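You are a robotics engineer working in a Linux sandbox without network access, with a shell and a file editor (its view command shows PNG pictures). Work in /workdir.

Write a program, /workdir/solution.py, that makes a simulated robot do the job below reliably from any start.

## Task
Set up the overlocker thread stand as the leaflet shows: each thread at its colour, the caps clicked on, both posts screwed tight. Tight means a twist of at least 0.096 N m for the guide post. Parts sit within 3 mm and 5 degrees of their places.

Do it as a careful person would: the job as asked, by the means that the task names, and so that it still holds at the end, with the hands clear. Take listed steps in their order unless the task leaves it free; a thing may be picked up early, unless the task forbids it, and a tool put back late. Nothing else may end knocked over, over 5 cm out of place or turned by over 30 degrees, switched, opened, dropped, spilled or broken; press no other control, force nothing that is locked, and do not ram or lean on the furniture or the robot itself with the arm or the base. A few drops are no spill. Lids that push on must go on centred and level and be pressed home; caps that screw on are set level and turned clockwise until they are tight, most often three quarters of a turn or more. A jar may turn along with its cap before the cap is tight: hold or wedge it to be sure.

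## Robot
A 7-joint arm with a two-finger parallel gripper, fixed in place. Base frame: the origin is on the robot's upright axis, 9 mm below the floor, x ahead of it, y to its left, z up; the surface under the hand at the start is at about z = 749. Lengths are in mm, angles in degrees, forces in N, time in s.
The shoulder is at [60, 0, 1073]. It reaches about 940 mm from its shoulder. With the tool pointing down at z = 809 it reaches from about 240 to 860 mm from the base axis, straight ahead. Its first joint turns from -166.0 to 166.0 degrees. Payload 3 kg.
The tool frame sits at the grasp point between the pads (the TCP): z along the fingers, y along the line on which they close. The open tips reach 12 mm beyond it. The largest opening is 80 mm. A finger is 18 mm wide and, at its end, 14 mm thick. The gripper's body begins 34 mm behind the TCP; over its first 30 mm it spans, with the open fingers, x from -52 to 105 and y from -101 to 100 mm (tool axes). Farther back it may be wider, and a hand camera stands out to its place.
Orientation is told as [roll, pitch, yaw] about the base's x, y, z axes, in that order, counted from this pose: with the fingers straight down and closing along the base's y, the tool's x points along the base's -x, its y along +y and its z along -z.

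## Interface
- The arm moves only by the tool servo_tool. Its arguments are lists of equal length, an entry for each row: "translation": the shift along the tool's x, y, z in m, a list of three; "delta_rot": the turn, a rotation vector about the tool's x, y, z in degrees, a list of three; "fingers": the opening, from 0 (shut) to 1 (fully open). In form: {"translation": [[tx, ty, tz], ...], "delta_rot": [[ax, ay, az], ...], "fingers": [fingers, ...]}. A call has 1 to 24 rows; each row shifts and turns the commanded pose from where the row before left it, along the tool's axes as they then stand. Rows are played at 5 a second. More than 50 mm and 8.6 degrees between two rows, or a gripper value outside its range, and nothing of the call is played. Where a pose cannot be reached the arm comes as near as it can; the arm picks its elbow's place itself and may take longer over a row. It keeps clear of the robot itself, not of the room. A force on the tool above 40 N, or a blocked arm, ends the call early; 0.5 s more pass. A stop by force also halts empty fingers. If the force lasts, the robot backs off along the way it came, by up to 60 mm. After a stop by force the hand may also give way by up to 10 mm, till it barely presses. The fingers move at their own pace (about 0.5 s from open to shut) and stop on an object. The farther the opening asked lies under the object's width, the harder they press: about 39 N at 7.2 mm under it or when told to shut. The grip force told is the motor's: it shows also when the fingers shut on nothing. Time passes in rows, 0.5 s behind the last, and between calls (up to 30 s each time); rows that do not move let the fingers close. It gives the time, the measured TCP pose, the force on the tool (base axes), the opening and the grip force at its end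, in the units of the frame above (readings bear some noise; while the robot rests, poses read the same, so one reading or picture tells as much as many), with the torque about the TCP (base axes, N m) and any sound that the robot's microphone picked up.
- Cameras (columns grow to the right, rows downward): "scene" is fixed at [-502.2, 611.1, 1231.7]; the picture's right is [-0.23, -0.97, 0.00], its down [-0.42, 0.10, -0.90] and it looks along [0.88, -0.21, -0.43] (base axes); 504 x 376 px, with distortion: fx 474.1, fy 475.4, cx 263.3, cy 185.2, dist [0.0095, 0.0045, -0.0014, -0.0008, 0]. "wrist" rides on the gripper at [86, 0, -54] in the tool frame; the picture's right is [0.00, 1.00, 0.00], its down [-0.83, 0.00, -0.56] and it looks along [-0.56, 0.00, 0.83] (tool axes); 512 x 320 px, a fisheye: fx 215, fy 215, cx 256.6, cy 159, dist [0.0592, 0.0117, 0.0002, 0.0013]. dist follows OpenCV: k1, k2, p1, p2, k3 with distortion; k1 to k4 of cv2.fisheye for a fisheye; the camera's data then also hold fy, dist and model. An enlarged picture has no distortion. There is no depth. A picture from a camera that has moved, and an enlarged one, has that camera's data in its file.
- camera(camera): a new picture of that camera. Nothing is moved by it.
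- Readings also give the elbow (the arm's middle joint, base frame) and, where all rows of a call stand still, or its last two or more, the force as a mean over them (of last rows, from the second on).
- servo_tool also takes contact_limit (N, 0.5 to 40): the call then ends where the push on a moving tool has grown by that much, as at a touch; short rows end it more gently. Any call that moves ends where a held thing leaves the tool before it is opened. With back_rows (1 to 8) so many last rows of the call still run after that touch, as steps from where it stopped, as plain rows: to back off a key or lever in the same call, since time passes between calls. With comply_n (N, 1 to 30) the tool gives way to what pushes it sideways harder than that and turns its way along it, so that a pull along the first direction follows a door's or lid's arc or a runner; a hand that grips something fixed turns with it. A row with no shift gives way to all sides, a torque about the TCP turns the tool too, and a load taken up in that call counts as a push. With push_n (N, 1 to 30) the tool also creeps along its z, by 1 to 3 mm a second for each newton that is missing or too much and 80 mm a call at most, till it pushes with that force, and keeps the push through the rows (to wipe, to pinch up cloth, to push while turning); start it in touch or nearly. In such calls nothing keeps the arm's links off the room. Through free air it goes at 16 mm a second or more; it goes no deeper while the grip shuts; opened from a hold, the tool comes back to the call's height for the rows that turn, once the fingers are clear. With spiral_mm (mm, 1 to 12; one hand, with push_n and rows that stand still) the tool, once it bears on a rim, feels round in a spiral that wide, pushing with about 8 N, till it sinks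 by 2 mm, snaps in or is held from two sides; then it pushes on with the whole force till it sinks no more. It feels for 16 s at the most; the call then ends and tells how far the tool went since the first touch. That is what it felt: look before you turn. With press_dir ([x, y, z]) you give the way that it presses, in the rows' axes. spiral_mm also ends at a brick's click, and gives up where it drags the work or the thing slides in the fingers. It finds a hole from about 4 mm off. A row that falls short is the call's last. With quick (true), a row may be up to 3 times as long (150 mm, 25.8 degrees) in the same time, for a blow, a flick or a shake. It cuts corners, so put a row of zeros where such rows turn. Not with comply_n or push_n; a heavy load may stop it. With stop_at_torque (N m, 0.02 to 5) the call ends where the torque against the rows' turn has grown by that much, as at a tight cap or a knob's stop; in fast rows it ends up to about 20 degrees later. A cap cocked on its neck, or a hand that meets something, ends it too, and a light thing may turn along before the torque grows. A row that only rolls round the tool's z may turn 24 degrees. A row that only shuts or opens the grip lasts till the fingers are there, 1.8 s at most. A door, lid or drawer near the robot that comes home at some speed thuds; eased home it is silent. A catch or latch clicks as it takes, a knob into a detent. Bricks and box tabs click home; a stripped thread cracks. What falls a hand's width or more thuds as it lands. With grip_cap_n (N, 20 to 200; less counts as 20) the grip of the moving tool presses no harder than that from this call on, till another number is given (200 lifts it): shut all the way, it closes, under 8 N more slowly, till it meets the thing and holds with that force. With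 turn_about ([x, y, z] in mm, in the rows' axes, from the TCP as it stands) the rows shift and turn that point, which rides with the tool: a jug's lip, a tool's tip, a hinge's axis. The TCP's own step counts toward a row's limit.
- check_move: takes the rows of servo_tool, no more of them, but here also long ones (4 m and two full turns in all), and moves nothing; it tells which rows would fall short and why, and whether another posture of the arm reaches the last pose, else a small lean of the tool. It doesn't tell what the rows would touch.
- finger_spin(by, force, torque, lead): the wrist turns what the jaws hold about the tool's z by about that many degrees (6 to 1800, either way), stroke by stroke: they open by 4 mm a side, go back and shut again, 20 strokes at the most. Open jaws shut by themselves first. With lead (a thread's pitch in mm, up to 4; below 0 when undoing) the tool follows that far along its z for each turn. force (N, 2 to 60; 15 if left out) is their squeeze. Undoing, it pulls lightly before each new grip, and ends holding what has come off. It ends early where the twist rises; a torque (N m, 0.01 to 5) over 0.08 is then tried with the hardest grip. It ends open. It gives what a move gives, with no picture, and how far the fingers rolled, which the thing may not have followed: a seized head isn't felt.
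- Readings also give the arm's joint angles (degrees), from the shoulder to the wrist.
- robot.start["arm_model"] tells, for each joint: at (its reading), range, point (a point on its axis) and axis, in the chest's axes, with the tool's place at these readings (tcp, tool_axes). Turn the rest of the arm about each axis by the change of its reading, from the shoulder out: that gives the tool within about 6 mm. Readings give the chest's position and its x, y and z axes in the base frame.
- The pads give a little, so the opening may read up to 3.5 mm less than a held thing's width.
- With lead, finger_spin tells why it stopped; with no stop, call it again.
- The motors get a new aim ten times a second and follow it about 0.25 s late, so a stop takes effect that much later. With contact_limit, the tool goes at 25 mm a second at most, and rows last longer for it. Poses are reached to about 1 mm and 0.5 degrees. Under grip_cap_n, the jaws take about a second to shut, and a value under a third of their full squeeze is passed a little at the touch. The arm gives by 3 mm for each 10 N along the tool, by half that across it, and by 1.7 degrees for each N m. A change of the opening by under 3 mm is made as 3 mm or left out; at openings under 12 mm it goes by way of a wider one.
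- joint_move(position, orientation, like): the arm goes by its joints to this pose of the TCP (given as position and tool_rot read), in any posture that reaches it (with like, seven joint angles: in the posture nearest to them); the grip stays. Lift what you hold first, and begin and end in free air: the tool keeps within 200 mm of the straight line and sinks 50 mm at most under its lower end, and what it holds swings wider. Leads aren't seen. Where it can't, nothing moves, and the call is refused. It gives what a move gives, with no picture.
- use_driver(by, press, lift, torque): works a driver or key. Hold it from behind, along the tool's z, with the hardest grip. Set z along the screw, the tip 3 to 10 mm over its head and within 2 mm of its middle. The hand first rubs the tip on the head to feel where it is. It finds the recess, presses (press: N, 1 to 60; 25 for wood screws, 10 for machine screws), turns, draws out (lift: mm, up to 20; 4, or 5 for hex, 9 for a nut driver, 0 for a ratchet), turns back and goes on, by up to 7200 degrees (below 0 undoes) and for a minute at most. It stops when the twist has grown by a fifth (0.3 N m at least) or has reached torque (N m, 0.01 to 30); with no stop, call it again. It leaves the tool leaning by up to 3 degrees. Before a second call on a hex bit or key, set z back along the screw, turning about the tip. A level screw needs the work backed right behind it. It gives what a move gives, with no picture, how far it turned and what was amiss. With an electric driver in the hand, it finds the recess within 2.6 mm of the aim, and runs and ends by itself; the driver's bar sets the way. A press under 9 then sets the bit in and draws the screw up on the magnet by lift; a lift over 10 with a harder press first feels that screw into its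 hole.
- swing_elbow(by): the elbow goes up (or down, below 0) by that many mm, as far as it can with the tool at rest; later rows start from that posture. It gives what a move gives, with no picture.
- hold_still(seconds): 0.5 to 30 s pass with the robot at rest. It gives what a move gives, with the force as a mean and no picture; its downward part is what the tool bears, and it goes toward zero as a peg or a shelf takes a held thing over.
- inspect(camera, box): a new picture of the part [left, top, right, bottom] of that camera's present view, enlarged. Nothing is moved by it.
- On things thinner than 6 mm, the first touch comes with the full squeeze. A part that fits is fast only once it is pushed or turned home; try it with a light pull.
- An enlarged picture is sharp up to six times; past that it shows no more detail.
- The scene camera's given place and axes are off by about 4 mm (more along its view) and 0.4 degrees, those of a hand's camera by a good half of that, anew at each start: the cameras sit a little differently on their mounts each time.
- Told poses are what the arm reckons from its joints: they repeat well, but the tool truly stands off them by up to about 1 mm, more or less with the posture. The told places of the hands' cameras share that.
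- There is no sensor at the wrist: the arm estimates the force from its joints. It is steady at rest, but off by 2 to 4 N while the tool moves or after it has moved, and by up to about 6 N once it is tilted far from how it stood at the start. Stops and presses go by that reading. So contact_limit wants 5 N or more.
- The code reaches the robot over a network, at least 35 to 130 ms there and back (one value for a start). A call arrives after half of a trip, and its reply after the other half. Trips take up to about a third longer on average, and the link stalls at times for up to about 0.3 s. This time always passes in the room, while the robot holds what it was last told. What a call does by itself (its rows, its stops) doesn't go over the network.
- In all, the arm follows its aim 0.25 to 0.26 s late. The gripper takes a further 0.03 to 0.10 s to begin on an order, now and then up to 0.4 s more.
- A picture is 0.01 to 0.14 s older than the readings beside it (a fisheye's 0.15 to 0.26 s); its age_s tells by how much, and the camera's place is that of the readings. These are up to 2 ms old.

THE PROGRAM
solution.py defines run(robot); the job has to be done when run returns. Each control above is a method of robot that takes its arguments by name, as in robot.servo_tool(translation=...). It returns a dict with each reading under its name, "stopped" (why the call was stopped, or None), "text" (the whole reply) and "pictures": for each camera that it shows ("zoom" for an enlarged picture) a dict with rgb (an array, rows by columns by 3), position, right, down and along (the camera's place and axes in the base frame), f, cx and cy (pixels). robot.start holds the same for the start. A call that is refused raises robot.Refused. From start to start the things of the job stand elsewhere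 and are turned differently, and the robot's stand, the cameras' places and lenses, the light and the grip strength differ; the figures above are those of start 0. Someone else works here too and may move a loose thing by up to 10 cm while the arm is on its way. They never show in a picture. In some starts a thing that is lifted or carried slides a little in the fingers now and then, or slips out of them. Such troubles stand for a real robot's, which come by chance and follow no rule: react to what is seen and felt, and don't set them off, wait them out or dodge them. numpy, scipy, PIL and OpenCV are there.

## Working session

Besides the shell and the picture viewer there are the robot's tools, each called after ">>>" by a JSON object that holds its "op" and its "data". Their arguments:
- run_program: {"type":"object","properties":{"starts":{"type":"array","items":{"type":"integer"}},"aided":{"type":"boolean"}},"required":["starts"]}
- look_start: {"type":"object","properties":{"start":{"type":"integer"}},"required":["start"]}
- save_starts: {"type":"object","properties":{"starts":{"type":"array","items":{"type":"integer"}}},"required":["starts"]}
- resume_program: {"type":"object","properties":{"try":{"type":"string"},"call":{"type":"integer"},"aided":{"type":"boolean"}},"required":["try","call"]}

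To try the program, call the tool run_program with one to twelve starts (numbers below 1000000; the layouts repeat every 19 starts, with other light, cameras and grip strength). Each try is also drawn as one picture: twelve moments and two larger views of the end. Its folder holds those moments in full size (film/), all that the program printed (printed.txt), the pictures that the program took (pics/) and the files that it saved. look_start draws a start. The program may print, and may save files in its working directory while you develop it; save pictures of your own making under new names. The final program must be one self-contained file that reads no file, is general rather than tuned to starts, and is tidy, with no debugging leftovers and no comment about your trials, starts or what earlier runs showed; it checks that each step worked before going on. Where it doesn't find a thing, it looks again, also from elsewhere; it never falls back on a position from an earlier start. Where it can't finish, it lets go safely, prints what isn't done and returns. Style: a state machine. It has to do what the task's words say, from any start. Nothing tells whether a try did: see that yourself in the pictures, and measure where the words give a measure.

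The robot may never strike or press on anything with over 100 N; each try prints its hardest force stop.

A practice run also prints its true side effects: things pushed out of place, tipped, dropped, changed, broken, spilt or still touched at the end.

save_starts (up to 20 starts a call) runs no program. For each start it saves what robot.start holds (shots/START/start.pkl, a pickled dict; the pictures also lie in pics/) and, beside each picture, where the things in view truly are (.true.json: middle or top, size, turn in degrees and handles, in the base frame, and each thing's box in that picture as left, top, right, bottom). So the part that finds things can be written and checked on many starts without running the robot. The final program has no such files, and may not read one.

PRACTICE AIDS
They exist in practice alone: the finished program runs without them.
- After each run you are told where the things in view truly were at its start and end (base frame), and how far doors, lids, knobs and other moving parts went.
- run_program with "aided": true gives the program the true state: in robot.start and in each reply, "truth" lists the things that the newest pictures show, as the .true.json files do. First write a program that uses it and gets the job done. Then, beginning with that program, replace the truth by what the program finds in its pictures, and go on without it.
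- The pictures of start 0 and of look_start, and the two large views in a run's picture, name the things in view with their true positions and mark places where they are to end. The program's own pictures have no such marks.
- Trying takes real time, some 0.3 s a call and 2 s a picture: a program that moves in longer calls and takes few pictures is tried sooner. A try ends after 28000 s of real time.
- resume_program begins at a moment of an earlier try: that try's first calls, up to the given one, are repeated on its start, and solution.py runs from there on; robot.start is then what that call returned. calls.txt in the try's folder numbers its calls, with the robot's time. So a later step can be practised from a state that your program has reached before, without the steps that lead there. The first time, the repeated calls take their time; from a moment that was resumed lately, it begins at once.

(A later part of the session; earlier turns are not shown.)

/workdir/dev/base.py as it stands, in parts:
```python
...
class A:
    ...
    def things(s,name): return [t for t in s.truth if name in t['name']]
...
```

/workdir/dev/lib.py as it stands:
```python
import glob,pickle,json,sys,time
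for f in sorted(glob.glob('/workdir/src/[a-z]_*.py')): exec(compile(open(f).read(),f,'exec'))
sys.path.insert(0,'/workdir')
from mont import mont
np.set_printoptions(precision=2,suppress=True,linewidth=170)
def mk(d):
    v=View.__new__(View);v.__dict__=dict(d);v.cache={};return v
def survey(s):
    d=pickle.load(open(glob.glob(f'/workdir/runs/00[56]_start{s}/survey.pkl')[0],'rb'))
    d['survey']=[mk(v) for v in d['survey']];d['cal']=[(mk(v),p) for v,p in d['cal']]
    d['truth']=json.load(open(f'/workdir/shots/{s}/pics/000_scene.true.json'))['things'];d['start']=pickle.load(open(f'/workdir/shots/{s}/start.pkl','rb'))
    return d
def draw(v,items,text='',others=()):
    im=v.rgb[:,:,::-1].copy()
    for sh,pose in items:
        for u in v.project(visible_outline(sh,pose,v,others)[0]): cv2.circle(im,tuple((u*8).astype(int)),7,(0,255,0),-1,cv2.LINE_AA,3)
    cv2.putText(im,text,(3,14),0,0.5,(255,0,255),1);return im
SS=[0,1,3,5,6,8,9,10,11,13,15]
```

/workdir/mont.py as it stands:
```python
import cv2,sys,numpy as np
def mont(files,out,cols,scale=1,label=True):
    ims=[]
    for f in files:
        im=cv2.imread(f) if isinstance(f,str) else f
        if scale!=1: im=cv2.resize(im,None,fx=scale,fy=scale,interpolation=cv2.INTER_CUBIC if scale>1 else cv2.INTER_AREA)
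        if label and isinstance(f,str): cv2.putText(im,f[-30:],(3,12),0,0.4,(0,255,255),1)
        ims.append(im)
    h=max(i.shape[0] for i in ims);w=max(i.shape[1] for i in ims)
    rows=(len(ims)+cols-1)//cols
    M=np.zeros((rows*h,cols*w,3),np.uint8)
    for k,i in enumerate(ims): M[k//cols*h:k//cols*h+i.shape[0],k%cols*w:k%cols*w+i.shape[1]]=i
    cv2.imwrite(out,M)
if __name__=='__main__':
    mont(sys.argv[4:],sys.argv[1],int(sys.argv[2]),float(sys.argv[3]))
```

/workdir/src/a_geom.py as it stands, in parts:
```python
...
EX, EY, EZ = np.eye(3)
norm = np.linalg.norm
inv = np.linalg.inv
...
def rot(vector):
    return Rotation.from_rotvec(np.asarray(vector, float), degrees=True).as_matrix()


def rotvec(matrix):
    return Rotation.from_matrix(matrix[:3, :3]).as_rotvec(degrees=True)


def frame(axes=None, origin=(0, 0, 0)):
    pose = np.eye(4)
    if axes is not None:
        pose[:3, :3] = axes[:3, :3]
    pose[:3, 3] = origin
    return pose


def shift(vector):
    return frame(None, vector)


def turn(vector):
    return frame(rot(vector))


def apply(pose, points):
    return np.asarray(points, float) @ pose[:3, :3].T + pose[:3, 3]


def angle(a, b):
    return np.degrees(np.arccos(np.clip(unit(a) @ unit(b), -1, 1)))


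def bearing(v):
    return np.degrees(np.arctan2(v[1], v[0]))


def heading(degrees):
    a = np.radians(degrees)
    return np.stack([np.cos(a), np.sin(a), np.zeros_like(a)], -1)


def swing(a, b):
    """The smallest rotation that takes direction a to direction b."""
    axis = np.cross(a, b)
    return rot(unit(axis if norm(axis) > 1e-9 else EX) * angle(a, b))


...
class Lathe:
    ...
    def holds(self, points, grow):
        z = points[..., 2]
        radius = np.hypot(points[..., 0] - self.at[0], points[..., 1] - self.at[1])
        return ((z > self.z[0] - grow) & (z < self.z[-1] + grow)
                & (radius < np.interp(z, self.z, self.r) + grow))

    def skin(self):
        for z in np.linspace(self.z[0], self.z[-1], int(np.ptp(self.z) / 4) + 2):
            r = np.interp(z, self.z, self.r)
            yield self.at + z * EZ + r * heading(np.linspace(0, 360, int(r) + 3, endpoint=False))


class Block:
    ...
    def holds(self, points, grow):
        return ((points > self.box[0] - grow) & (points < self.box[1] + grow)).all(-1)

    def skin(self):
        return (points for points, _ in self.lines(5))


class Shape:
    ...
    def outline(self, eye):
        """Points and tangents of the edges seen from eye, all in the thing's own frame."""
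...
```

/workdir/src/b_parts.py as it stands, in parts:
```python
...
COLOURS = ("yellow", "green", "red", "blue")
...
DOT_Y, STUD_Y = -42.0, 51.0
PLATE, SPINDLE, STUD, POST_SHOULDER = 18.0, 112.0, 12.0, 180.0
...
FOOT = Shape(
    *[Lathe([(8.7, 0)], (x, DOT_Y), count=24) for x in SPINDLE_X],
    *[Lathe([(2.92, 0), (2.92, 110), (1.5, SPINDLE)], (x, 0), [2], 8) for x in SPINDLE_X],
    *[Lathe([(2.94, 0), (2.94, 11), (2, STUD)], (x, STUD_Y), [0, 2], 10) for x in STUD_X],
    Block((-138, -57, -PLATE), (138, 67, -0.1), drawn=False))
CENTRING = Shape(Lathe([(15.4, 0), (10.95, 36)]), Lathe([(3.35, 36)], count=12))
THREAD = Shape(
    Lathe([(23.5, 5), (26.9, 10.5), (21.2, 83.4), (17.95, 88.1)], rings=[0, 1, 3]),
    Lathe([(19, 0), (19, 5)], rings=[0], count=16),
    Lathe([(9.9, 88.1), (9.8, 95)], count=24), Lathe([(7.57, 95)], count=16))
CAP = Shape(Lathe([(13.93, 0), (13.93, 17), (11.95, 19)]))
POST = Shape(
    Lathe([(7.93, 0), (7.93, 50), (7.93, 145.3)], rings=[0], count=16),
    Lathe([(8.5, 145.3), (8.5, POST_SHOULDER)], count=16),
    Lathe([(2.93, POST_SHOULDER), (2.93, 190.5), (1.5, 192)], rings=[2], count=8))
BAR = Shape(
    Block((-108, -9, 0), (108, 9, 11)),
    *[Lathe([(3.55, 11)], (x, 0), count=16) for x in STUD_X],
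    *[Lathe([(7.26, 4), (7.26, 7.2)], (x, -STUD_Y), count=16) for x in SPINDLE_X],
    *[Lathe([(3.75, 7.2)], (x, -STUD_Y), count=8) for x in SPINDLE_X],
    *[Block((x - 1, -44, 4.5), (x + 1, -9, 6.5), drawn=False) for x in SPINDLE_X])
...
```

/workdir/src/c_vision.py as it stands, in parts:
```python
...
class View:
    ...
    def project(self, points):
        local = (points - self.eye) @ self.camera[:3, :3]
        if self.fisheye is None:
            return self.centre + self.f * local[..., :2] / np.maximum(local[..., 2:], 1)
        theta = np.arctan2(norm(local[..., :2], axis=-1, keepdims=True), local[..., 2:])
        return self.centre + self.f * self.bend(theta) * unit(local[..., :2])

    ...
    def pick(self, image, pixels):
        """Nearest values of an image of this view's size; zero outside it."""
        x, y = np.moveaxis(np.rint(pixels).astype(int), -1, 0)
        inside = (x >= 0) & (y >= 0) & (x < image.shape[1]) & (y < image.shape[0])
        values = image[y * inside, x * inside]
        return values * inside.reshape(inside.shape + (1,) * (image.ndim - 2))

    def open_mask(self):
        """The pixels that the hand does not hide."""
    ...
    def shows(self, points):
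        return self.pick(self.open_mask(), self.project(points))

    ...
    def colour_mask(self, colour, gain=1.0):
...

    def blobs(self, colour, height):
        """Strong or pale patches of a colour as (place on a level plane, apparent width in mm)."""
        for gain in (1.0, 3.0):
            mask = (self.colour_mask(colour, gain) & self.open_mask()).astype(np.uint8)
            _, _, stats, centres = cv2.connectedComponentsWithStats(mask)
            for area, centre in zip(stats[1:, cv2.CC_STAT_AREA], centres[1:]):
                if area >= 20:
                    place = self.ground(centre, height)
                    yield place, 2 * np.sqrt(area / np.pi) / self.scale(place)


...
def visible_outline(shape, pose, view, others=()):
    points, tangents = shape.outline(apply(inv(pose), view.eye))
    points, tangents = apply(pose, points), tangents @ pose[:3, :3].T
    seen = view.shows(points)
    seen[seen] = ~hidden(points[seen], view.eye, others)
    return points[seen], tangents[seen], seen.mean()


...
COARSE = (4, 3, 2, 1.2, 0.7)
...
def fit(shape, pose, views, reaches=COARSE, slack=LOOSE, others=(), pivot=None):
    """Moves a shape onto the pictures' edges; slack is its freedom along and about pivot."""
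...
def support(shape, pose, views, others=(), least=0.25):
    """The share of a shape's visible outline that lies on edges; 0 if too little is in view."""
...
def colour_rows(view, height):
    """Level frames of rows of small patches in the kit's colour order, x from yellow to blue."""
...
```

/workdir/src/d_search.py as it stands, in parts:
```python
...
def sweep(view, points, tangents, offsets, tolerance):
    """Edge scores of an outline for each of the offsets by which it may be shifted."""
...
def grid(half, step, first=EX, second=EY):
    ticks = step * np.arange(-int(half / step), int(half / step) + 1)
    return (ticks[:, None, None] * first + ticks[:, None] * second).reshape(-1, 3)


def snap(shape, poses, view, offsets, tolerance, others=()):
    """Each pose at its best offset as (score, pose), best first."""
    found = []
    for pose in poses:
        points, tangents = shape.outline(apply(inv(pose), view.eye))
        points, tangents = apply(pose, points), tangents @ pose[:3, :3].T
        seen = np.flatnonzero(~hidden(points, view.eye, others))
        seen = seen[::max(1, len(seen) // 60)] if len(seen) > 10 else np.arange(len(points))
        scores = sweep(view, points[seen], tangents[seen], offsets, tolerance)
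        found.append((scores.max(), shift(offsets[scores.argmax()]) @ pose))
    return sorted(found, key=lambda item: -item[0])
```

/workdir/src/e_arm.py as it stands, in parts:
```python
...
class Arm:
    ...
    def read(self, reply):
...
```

View /workdir/pics/m1.png

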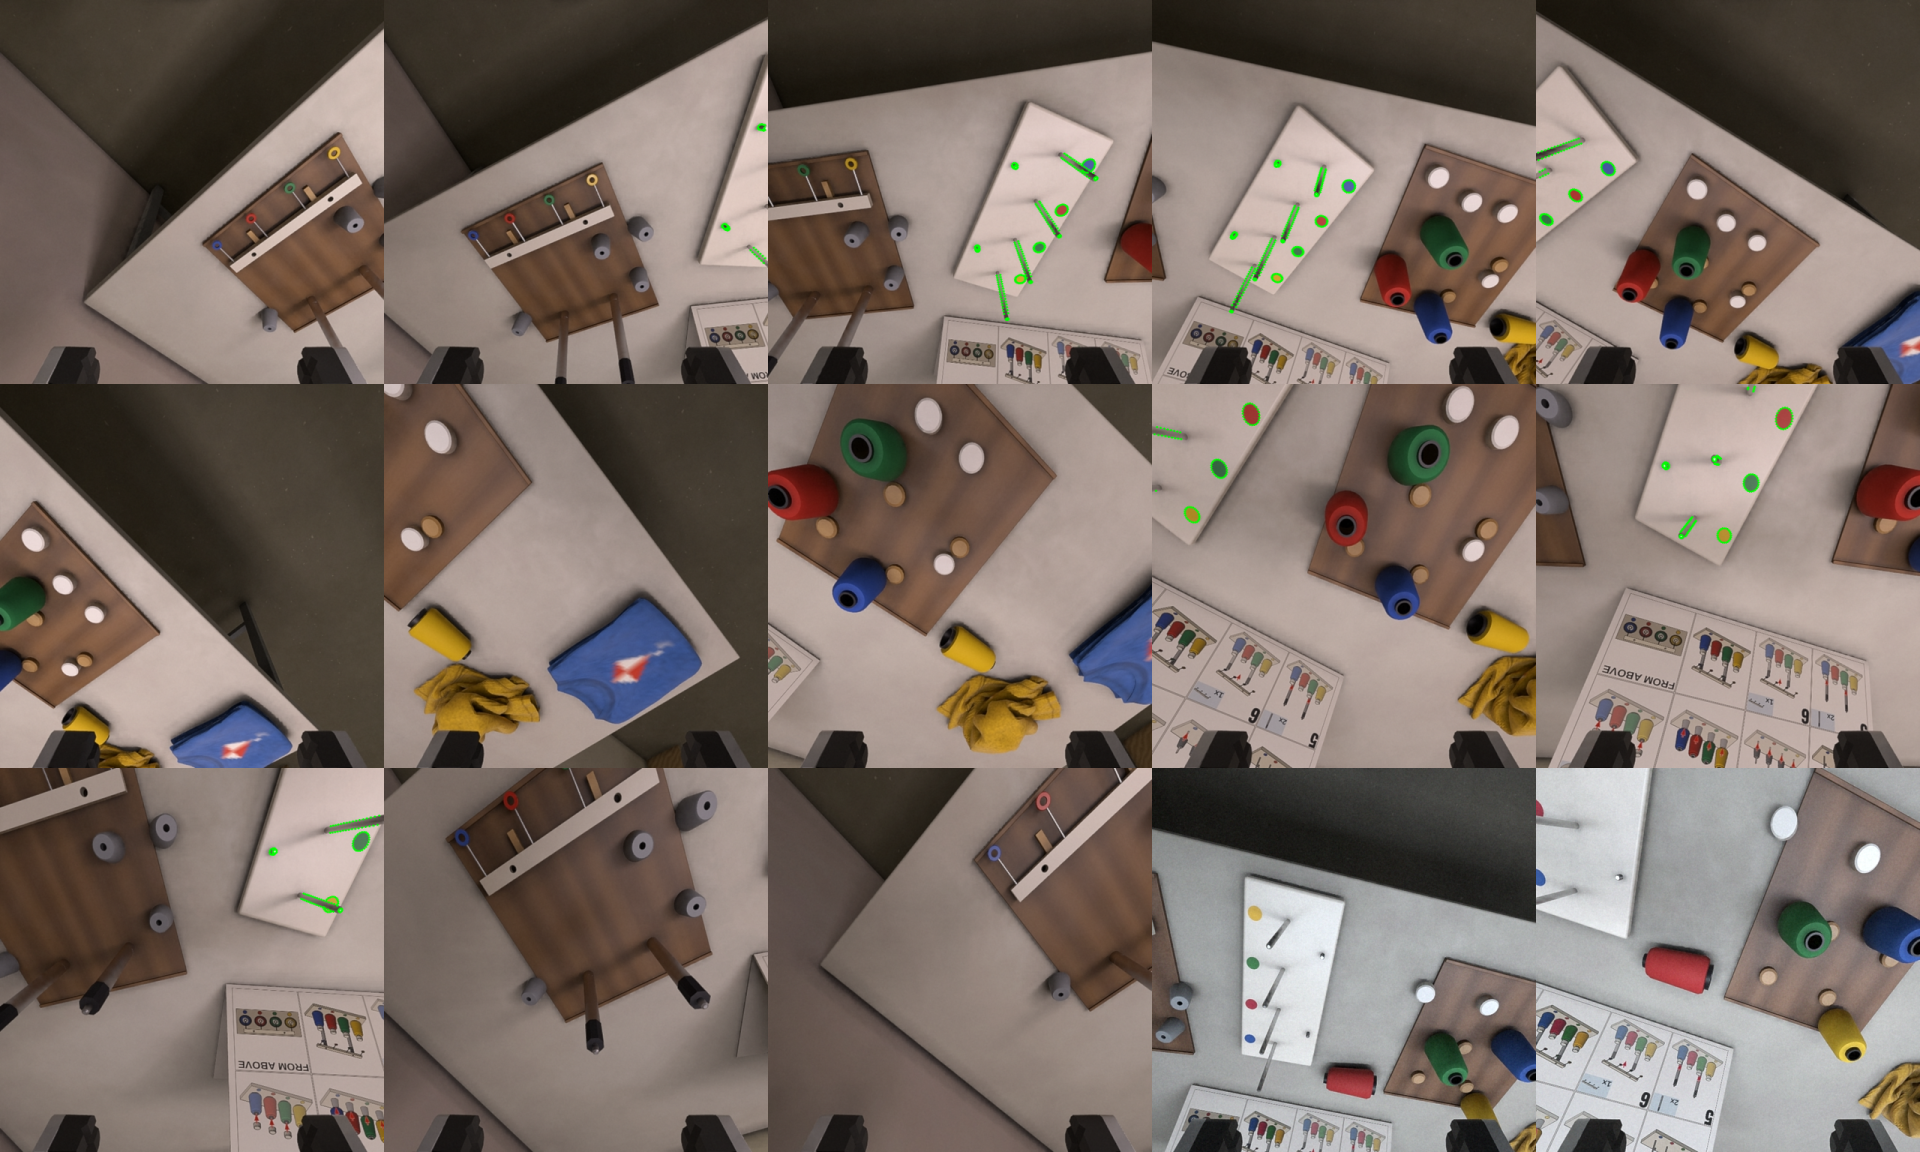

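```bash
cd /workdir; python3 - <<'E'
s=open('src/d_search.py').read()
s=s[:s.index("def snap(")]
s+='''def score_offsets(shape, pose, views, offsets, tolerance, others=()):
    total, count = np.zeros(len(offsets)), 0
    for view in views:
        points, tangents, share = visible_outline(shape, pose, view, others)
        if len(points) > 8:
            every = slice(None, None, max(1, len(points) // 50))
            total += share * sweep(view, points[every], tangents[every], offsets, tolerance)
        count += max(share, 0.5)
    return total / count


def snap(shape, poses, views, offsets, tolerance, others=()):
    """The poses, each at its best offset, best first."""
    found = []
    for pose in poses:
        scores = score_offsets(shape, pose, views, offsets, tolerance, others)
        found.append((scores.max(), shift(offsets[scores.argmax()]) @ pose))
    return [pose for _, pose in sorted(found, key=lambda item: -item[0])]


def about_middle(shape, pose, vector):
    middle = apply(pose, shape.middle)
    return shift(middle) @ turn(vector) @ shift(-middle) @ pose


def resting(shape, place, tip, towards):
    """The pose of a shape that rests at a place with its z tipped towards a bearing."""
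    axes = rot(towards * EZ) @ rot(tip * EY)
    origin = place - axes @ shape.middle * [1, 1, 0] - (shape.skin @ axes[2]).min() * EZ
    return frame(axes, origin)


def best_views(shape, pose, views, others, count=3):
    def worth(view):
        middle = apply(pose, shape.middle)
        if not view.shows(apply(pose, shape.skin[::7])).any():
            return 0
        share = visible_outline(shape, pose, view, others)[2]
        return share ** 2 * view.f / norm(middle - view.eye) * (share > 0.25)

    ranked = sorted(((worth(view), view) for view in views), key=lambda item: -item[0])
    return [view for value, view in ranked[:count] if value > 0]


def patch(view, pose, radius, height):
    """Median brightness and tint on a ring about a thing's axis."""
    pixels = view.project(apply(pose, radius * heading(np.arange(0, 360, 30)) + height * EZ))
    pixels = pixels[view.pick(view.open_mask(), pixels)]
    if not len(pixels):
        return np.nan, np.full(2, np.nan)
    return (np.median(view.pick(view.rgb, pixels).mean(1)),
            np.median(view.pick(view.tint(), pixels), 0))


class Kind:
    """A sort of round part: how it rests, and how to tell it from other things."""

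    name, shape, count = "", None, 4
    lying = 90.0
    leans = (13, 23)
    sure = 0.6

    def looks_right(self, pose, view):
        raise NotImplementedError

    def rests(self, place, fallen):
        if not fallen:
            return [resting(self.shape, place, 0, 0)]
        step = 30 if self.shape.reach < 30 else 15 if self.shape.reach < 60 else 6
        return [resting(self.shape, place, 180, 0)] + [
            resting(self.shape, place, self.lying, a) for a in range(0, 360, step)]

    def variants(self, pose):
        """Poses near a rough one from which to start a fit."""
        if abs(pose[2, 2]) < 0.7:
            turns = [a * 50 / self.shape.reach * EZ for a in (-6, -3, 3, 6)]
        else:
            turns = [a * heading(b) for a in self.leans for b in np.arange(0, 360, 600 / a)]
            pose = about_middle(self.shape, pose,
                                rotvec(swing(pose[:3, 2], np.sign(pose[2, 2]) * EZ)))
        return [pose] + [about_middle(self.shape, pose, vector) for vector in turns]

    def guesses(self, view, table, tiles, fallen):
        """Rough poses in one picture as (score, pose)."""
        offsets = grid(TILE / 2, 2.0)
        side = int(np.sqrt(len(offsets)))
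        for place in tiles:
            for pose in self.rests(place + 3 * EZ, fallen):
                if not view.shows(apply(pose, self.shape.middle) + offsets[::9]).any():
                    continue
                points, tangents = self.shape.outline(apply(inv(pose), view.eye))
                every = slice(None, None, max(1, len(points) // 40))
                scores = sweep(view, apply(pose, points[every]), tangents[every] @ pose[:3, :3].T,
                               offsets, 2.0)
                tops = cv2.dilate(scores.reshape(side, side), np.ones((15, 15))).ravel()
                for k in np.flatnonzero((scores >= tops) & (scores > 0.17)):
                    yield scores[k], shift(offsets[k]) @ pose

    def settle(self, rough, views, others, spread=6):
        """The best fit near a rough pose as (support, pose)."""
        views = best_views(self.shape, rough, views, others)
        if not views:
            return 0.0, rough
        offsets = np.vstack([grid(spread, 1.5) + z * EZ for z in (-3, 0, 3)])
        starts = snap(self.shape, [rough] + self.variants(rough), views, offsets, 1.5, others)
        fits = [fit(self.shape, pose, views, COARSE[1:], others=others) for pose in starts[:3]]
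        score, pose = max(((support(self.shape, pose, views, others), pose) for pose in fits),
                          key=lambda item: item[0])
        return score * (np.mean([self.looks_right(pose, view) for view in views]) >= 0.5), pose


TILE = 72.0


class Centring(Kind):
    name, shape, lying = "centring cone", CENTRING, 97.0

    def looks_right(self, pose, view):
        brightness, tint = patch(view, pose, 7.5, 34)
        if pose[2, 2] > 0.7 and patch(view, pose, 1.5, 36)[0] > 0.8 * brightness:
            return False
        return not (norm(tint) > 0.35 or brightness < 40)


class Cap(Kind):
    name, shape = "cap", CAP

    def looks_right(self, pose, view):
        brightness, tint = patch(view, pose, 7, 19 if pose[2, 2] > 0.7 else 10)
        return not (norm(tint) > 0.25 or brightness < 0.8 * patch(view, pose, 26, 10)[0])


class Thread(Kind):
    shape, count, lying, leans, sure = THREAD, 1, 94.4, (8,), 0.5

    def __init__(self, colour):
        self.colour = colour
        self.name = f"{colour} thread"

    def looks_right(self, pose, view):
        body = apply(pose, 0.8 * (self.shape.skin - self.shape.middle) + self.shape.middle)
        body = body[view.shows(body)]
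        return view.pick(view.colour_mask(self.colour, 1.3), view.project(body)).sum() > 0.4 * len(body)

    def guesses(self, view, table, tiles, fallen):
        for place, width in view.blobs(self.colour, table + 40, (1.0,)):
            if width > 25 and norm((tiles - place)[:, :2], axis=1).min() < TILE:
                place[2] = table + 2
                offsets = grid(min(width / 2 + 6, 70), 3.0)
                for pose in self.rests(place, False) + self.rests(place, True)[1:]:
                    scores = score_offsets(self.shape, pose, [view], offsets, 3.0)
                    pose = shift(offsets[scores.argmax()]) @ pose
                    if scores.max() > 0.15 and self.looks_right(pose, view):
                        yield scores.max(), pose


class Post(Kind):
    name, shape, count, leans = "guide post", POST, 2, ()

    def looks_right(self, pose, view):
        grip, shaft = patch(view, pose, 3, 160)[0], patch(view, pose, 3, 90)[0]
        return not (grip > 90 or grip > shaft)


class Bar(Kind):
    name, shape, count = "guide bar", BAR, 1

    def looks_right(self, pose, view):
        return True

    def variants(self, pose):
        return [about_middle(self.shape, pose, a * EZ) for a in (-3, -1.5, 1.5, 3)]

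    def guesses(self, view, table, tiles, fallen):
        for height in (table + 6, table + 13, table + 20):
            for count, row, _ in colour_rows(view, height):
                pose = row @ shift((0, STUD_Y, -6))
                offsets = grid(4, 2.0)
                scores = score_offsets(self.shape, pose, [view], offsets, 2.0)
                yield scores.max(), shift(offsets[scores.argmax()]) @ pose


def detect(kind, views, table, tiles, others, wanted, fallen=False):
    """Up to wanted poses of a kind on the given tiles of the table, apart from known things."""
    guesses = [guess for view in views for guess in kind.guesses(view, table, tiles, fallen)]
    if not guesses:
        return []
    scores = np.array([score for score, _ in guesses])
    marks = np.array([apply(pose, kind.shape.middle) for _, pose in guesses])
    axes = np.array([pose[:3, 2] for _, pose in guesses])
    backed = [np.sort(np.append(scores[(norm(marks - mark, axis=1) < 9) & (axes @ axis > 0.99)],
                                0.15))[-2:].sum() for mark, axis in zip(marks, axes)]
    found, tried = [], []
    for k in np.argsort(-scores - backed):
        known = others + [(kind.shape, pose) for _, pose in found]
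        if len(tried) >= 2 * wanted + 4 or sum(score > 0.75 for score, _ in found) >= wanted:
            break
        if overlaps(kind.shape, guesses[k][1], known) or any(
                norm(marks[k] - marks[j]) < 12 and axes[k] @ axes[j] > 0.9 for j in tried):
            continue
        tried.append(k)
        score, pose = kind.settle(guesses[k][1], views, known)
        if DEBUG: print('    ',kind.name,marks[k].round(),round(scores[k],2),round(backed[k],2),round(score,2))
        low = apply(pose, kind.shape.skin)[:, 2].min() - table
        if score > kind.sure and -4 < low < 24 and not overlaps(kind.shape, pose, known):
            found.append((score, pose))
    return sorted(found, key=lambda item: -item[0])[:wanted]


def overlaps(shape, pose, others):
    """Whether a shape would share its space with one of the (shape, pose) pairs."""
    core = apply(pose, shape.middle + 0.6 * (shape.skin - shape.middle))
    return any(np.any([solid.holds(apply(inv(at), core), 0) for solid in other.solids], 0).mean() > 0.1
               for other, at in others)
DEBUG=False
'''
open('src/d_search.py','w').write(s)
s=open('src/c_vision.py').read()
s=s.replace("def blobs(self, colour, height):","def blobs(self, colour, height, gains=(1.0, 3.0)):").replace("for gain in (1.0, 3.0):","for gain in gains:")
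open('src/c_vision.py','w').write(s)
E
cat > dev/t3.py <<'E'
exec(open('/workdir/dev/lib.py').read())
cv2.setNumThreads(1)
DEBUG=len(sys.argv)==2
NM={'centring cone':'grey','cap':'cap','guide post':'post','guide bar':'bar'}
for s in map(int,sys.argv[1:]):
    d=survey(s);T=d['foot'][2,3]-PLATE;known=[(FOOT,d['foot'])]
    tiles=grid(1100,TILE)+T*EZ;r=norm(tiles[:,:2]-[60,0],axis=1);tiles=tiles[(r>330)&(r<1020)]
    o=f'{s}:'
    for kind in [Thread(c) for c in COLOURS]+[Post(),Bar(),Centring(),Cap()]:
        t=time.time();F=detect(kind,d['survey'],T,tiles,known,kind.count);o+=f' |{kind.name[:7]} {time.time()-t:.0f}s'
        if len(F)<kind.count:o+=' MISSING'
        for sc,p in F:
            known.append((kind.shape,p));c=apply(p,kind.shape.middle if kind.shape is not BAR else (0,-24.5,5.5))
            tr=min((x for x in d['truth'] if NM.get(kind.name,'overl') in x['name']),key=lambda x:norm(c-x['centre']))
            e=norm(c-tr['centre']);dt=angle(p[:3,2],EZ)-tr['tilt']
            o+=f" {sc*100:.0f}"+(f"(e{e:.1f} t{dt:.0f}/{tr['tilt']})" if e>2 or abs(dt)>3 else '')
    print(o,flush=True)
E
export OMP_NUM_THREADS=1 OPENBLAS_NUM_THREADS=1; python3 dev/t3.py 0 1 3 5 6 & python3 dev/t3.py 8 9 10 11 13 15; wait
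```

```text
8: |yellow  2s 84 |green t 1s 83 |red thr 1s 70 |blue th 1s 87 |guide p 4s 84 82 |guide b 1s 89 |centrin 4s 89 86 84 82 |cap 6s 74 73 66(e1.9 t12/0) 64
0: |yellow  3s 83 |green t 1s 80 |red thr 1s 85 |blue th 2s 87 |guide p 4s 73 70 |guide b 1s 90 |centrin 4s 87(e2.5 t1/0) 86 80 79 |cap 6s MISSING 61(e2.5 t16/0)
9: |yellow  1s 81 |green t 1s 86 |red thr 1s 87 |blue th 1s 82 |guide p 3s 86 85 |guide b 1s 88 |centrin 4s 92 90 88 87 |cap 5s MISSING 67 67 62
1: |yellow  2s 83 |green t 1s 87 |red thr 1s 85 |blue th 2s 68 |guide p 4s 78 75 |guide b 1s 91 |centrin 4s 90 81 80 78 |cap 5s MISSING 62(e1.2 t4/0) 60(e1.6 t9/0)
10: |yellow  1s 85 |green t 1s 58(e3.6 t2/94) |red thr 1s 80 |blue th 2s 67(e2.6 t2/94) |guide p 4s 85 79(e2.4 t0/0) |guide b 1s 85 |centrin 4s 96 87(e2.1 t1/0) 85 85(e2.6 t0/0) |cap 6s 66(e2.5 t6/0) 64(e2.1 t4/0) 61 61(e2.0 t2/0)
3: |yellow  1s 73(e2.0 t2/94) |green t 1s 86 |red thr 1s 83 |blue th 1s 70 |guide p 4s 79 77 |guide b 1s 91 |centrin 4s 90 86 84 79 |cap 6s 77 65 63 63(e1.5 t9/0)
11: |yellow  2s 92 |green t 1s 90 |red thr 1s 90 |blue th 2s 84 |guide p 3s 78 77 |guide b 1s 85 |centrin 4s 93 88 83 76 |cap 6s 71 71 64(e3.2 t16/0) 63(e2.2 t12/0)
5: |yellow  2s 93 |green t 1s 87 |red thr 1s 67 |blue th 2s 71 |guide p 3s 86 86 |guide b 1s 89 |centrin 4s 88 83 81 80 |cap 6s 71(e0.9 t4/0) 69(e1.6 t5/0) 69(e1.9 t12/0) 68
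13: |yellow  2s 86 |green t 1s 93 |red thr 1s 82 |blue th 1s 88 |guide p 4s 81 64 |guide b 1s 77 |centrin 5s 92 89(e2.1 t0/0) 86 76 |cap 5s MISSING 72 64(e1.2 t5/0) 61(e1.9 t15/0)
6: |yellow  3s 71(e2.4 t2/94) |green t 1s 90(e2.1 t0/0) |red thr 1s 87(e2.6 t1/0) |blue th 1s 82(e2.7 t1/0) |guide p 4s 87 82 |guide b 1s 92(e2.1 t1/0) |centrin 6s 88 88 86(e2.1 t0/0) 72(e2.4 t-1/14) |cap 6s 67 67 64 62(e3.5 t15/0)
15: |yellow  2s 93 |green t 1s 92 |red thr 1s 88 |blue th 2s 72 |guide p 4s 82 80 |guide b 1s 93 |centrin 6s MISSING 90 87 77 |cap 6s MISSING 82 74(e0.9 t5/0) 64
```

```bash
cd /workdir; python3 - <<'E'
exec(open('/workdir/dev/lib.py').read())
ims=[]
for s,nm,sh in [(0,'cap',CAP),(1,'cap',CAP),(13,'cap',CAP),(15,'cap',CAP),(15,'grey',CENTRING)]:
    d=survey(s)
    for t in d['truth']:
        if nm in t['name']:
            pose=shift(t['centre']-sh.middle);vs=best_views(sh,pose,d['survey'],[],3)
            for v in (vs*3)[:3]:
                u=v.project(np.array(t['centre']));ims.append(cv2.getRectSubPix(v.rgb[:,:,::-1].copy(),(64,64),tuple(u)))
mont(ims,'pics/m1.png',12,2.4)
E
```

```text
(no output)
```

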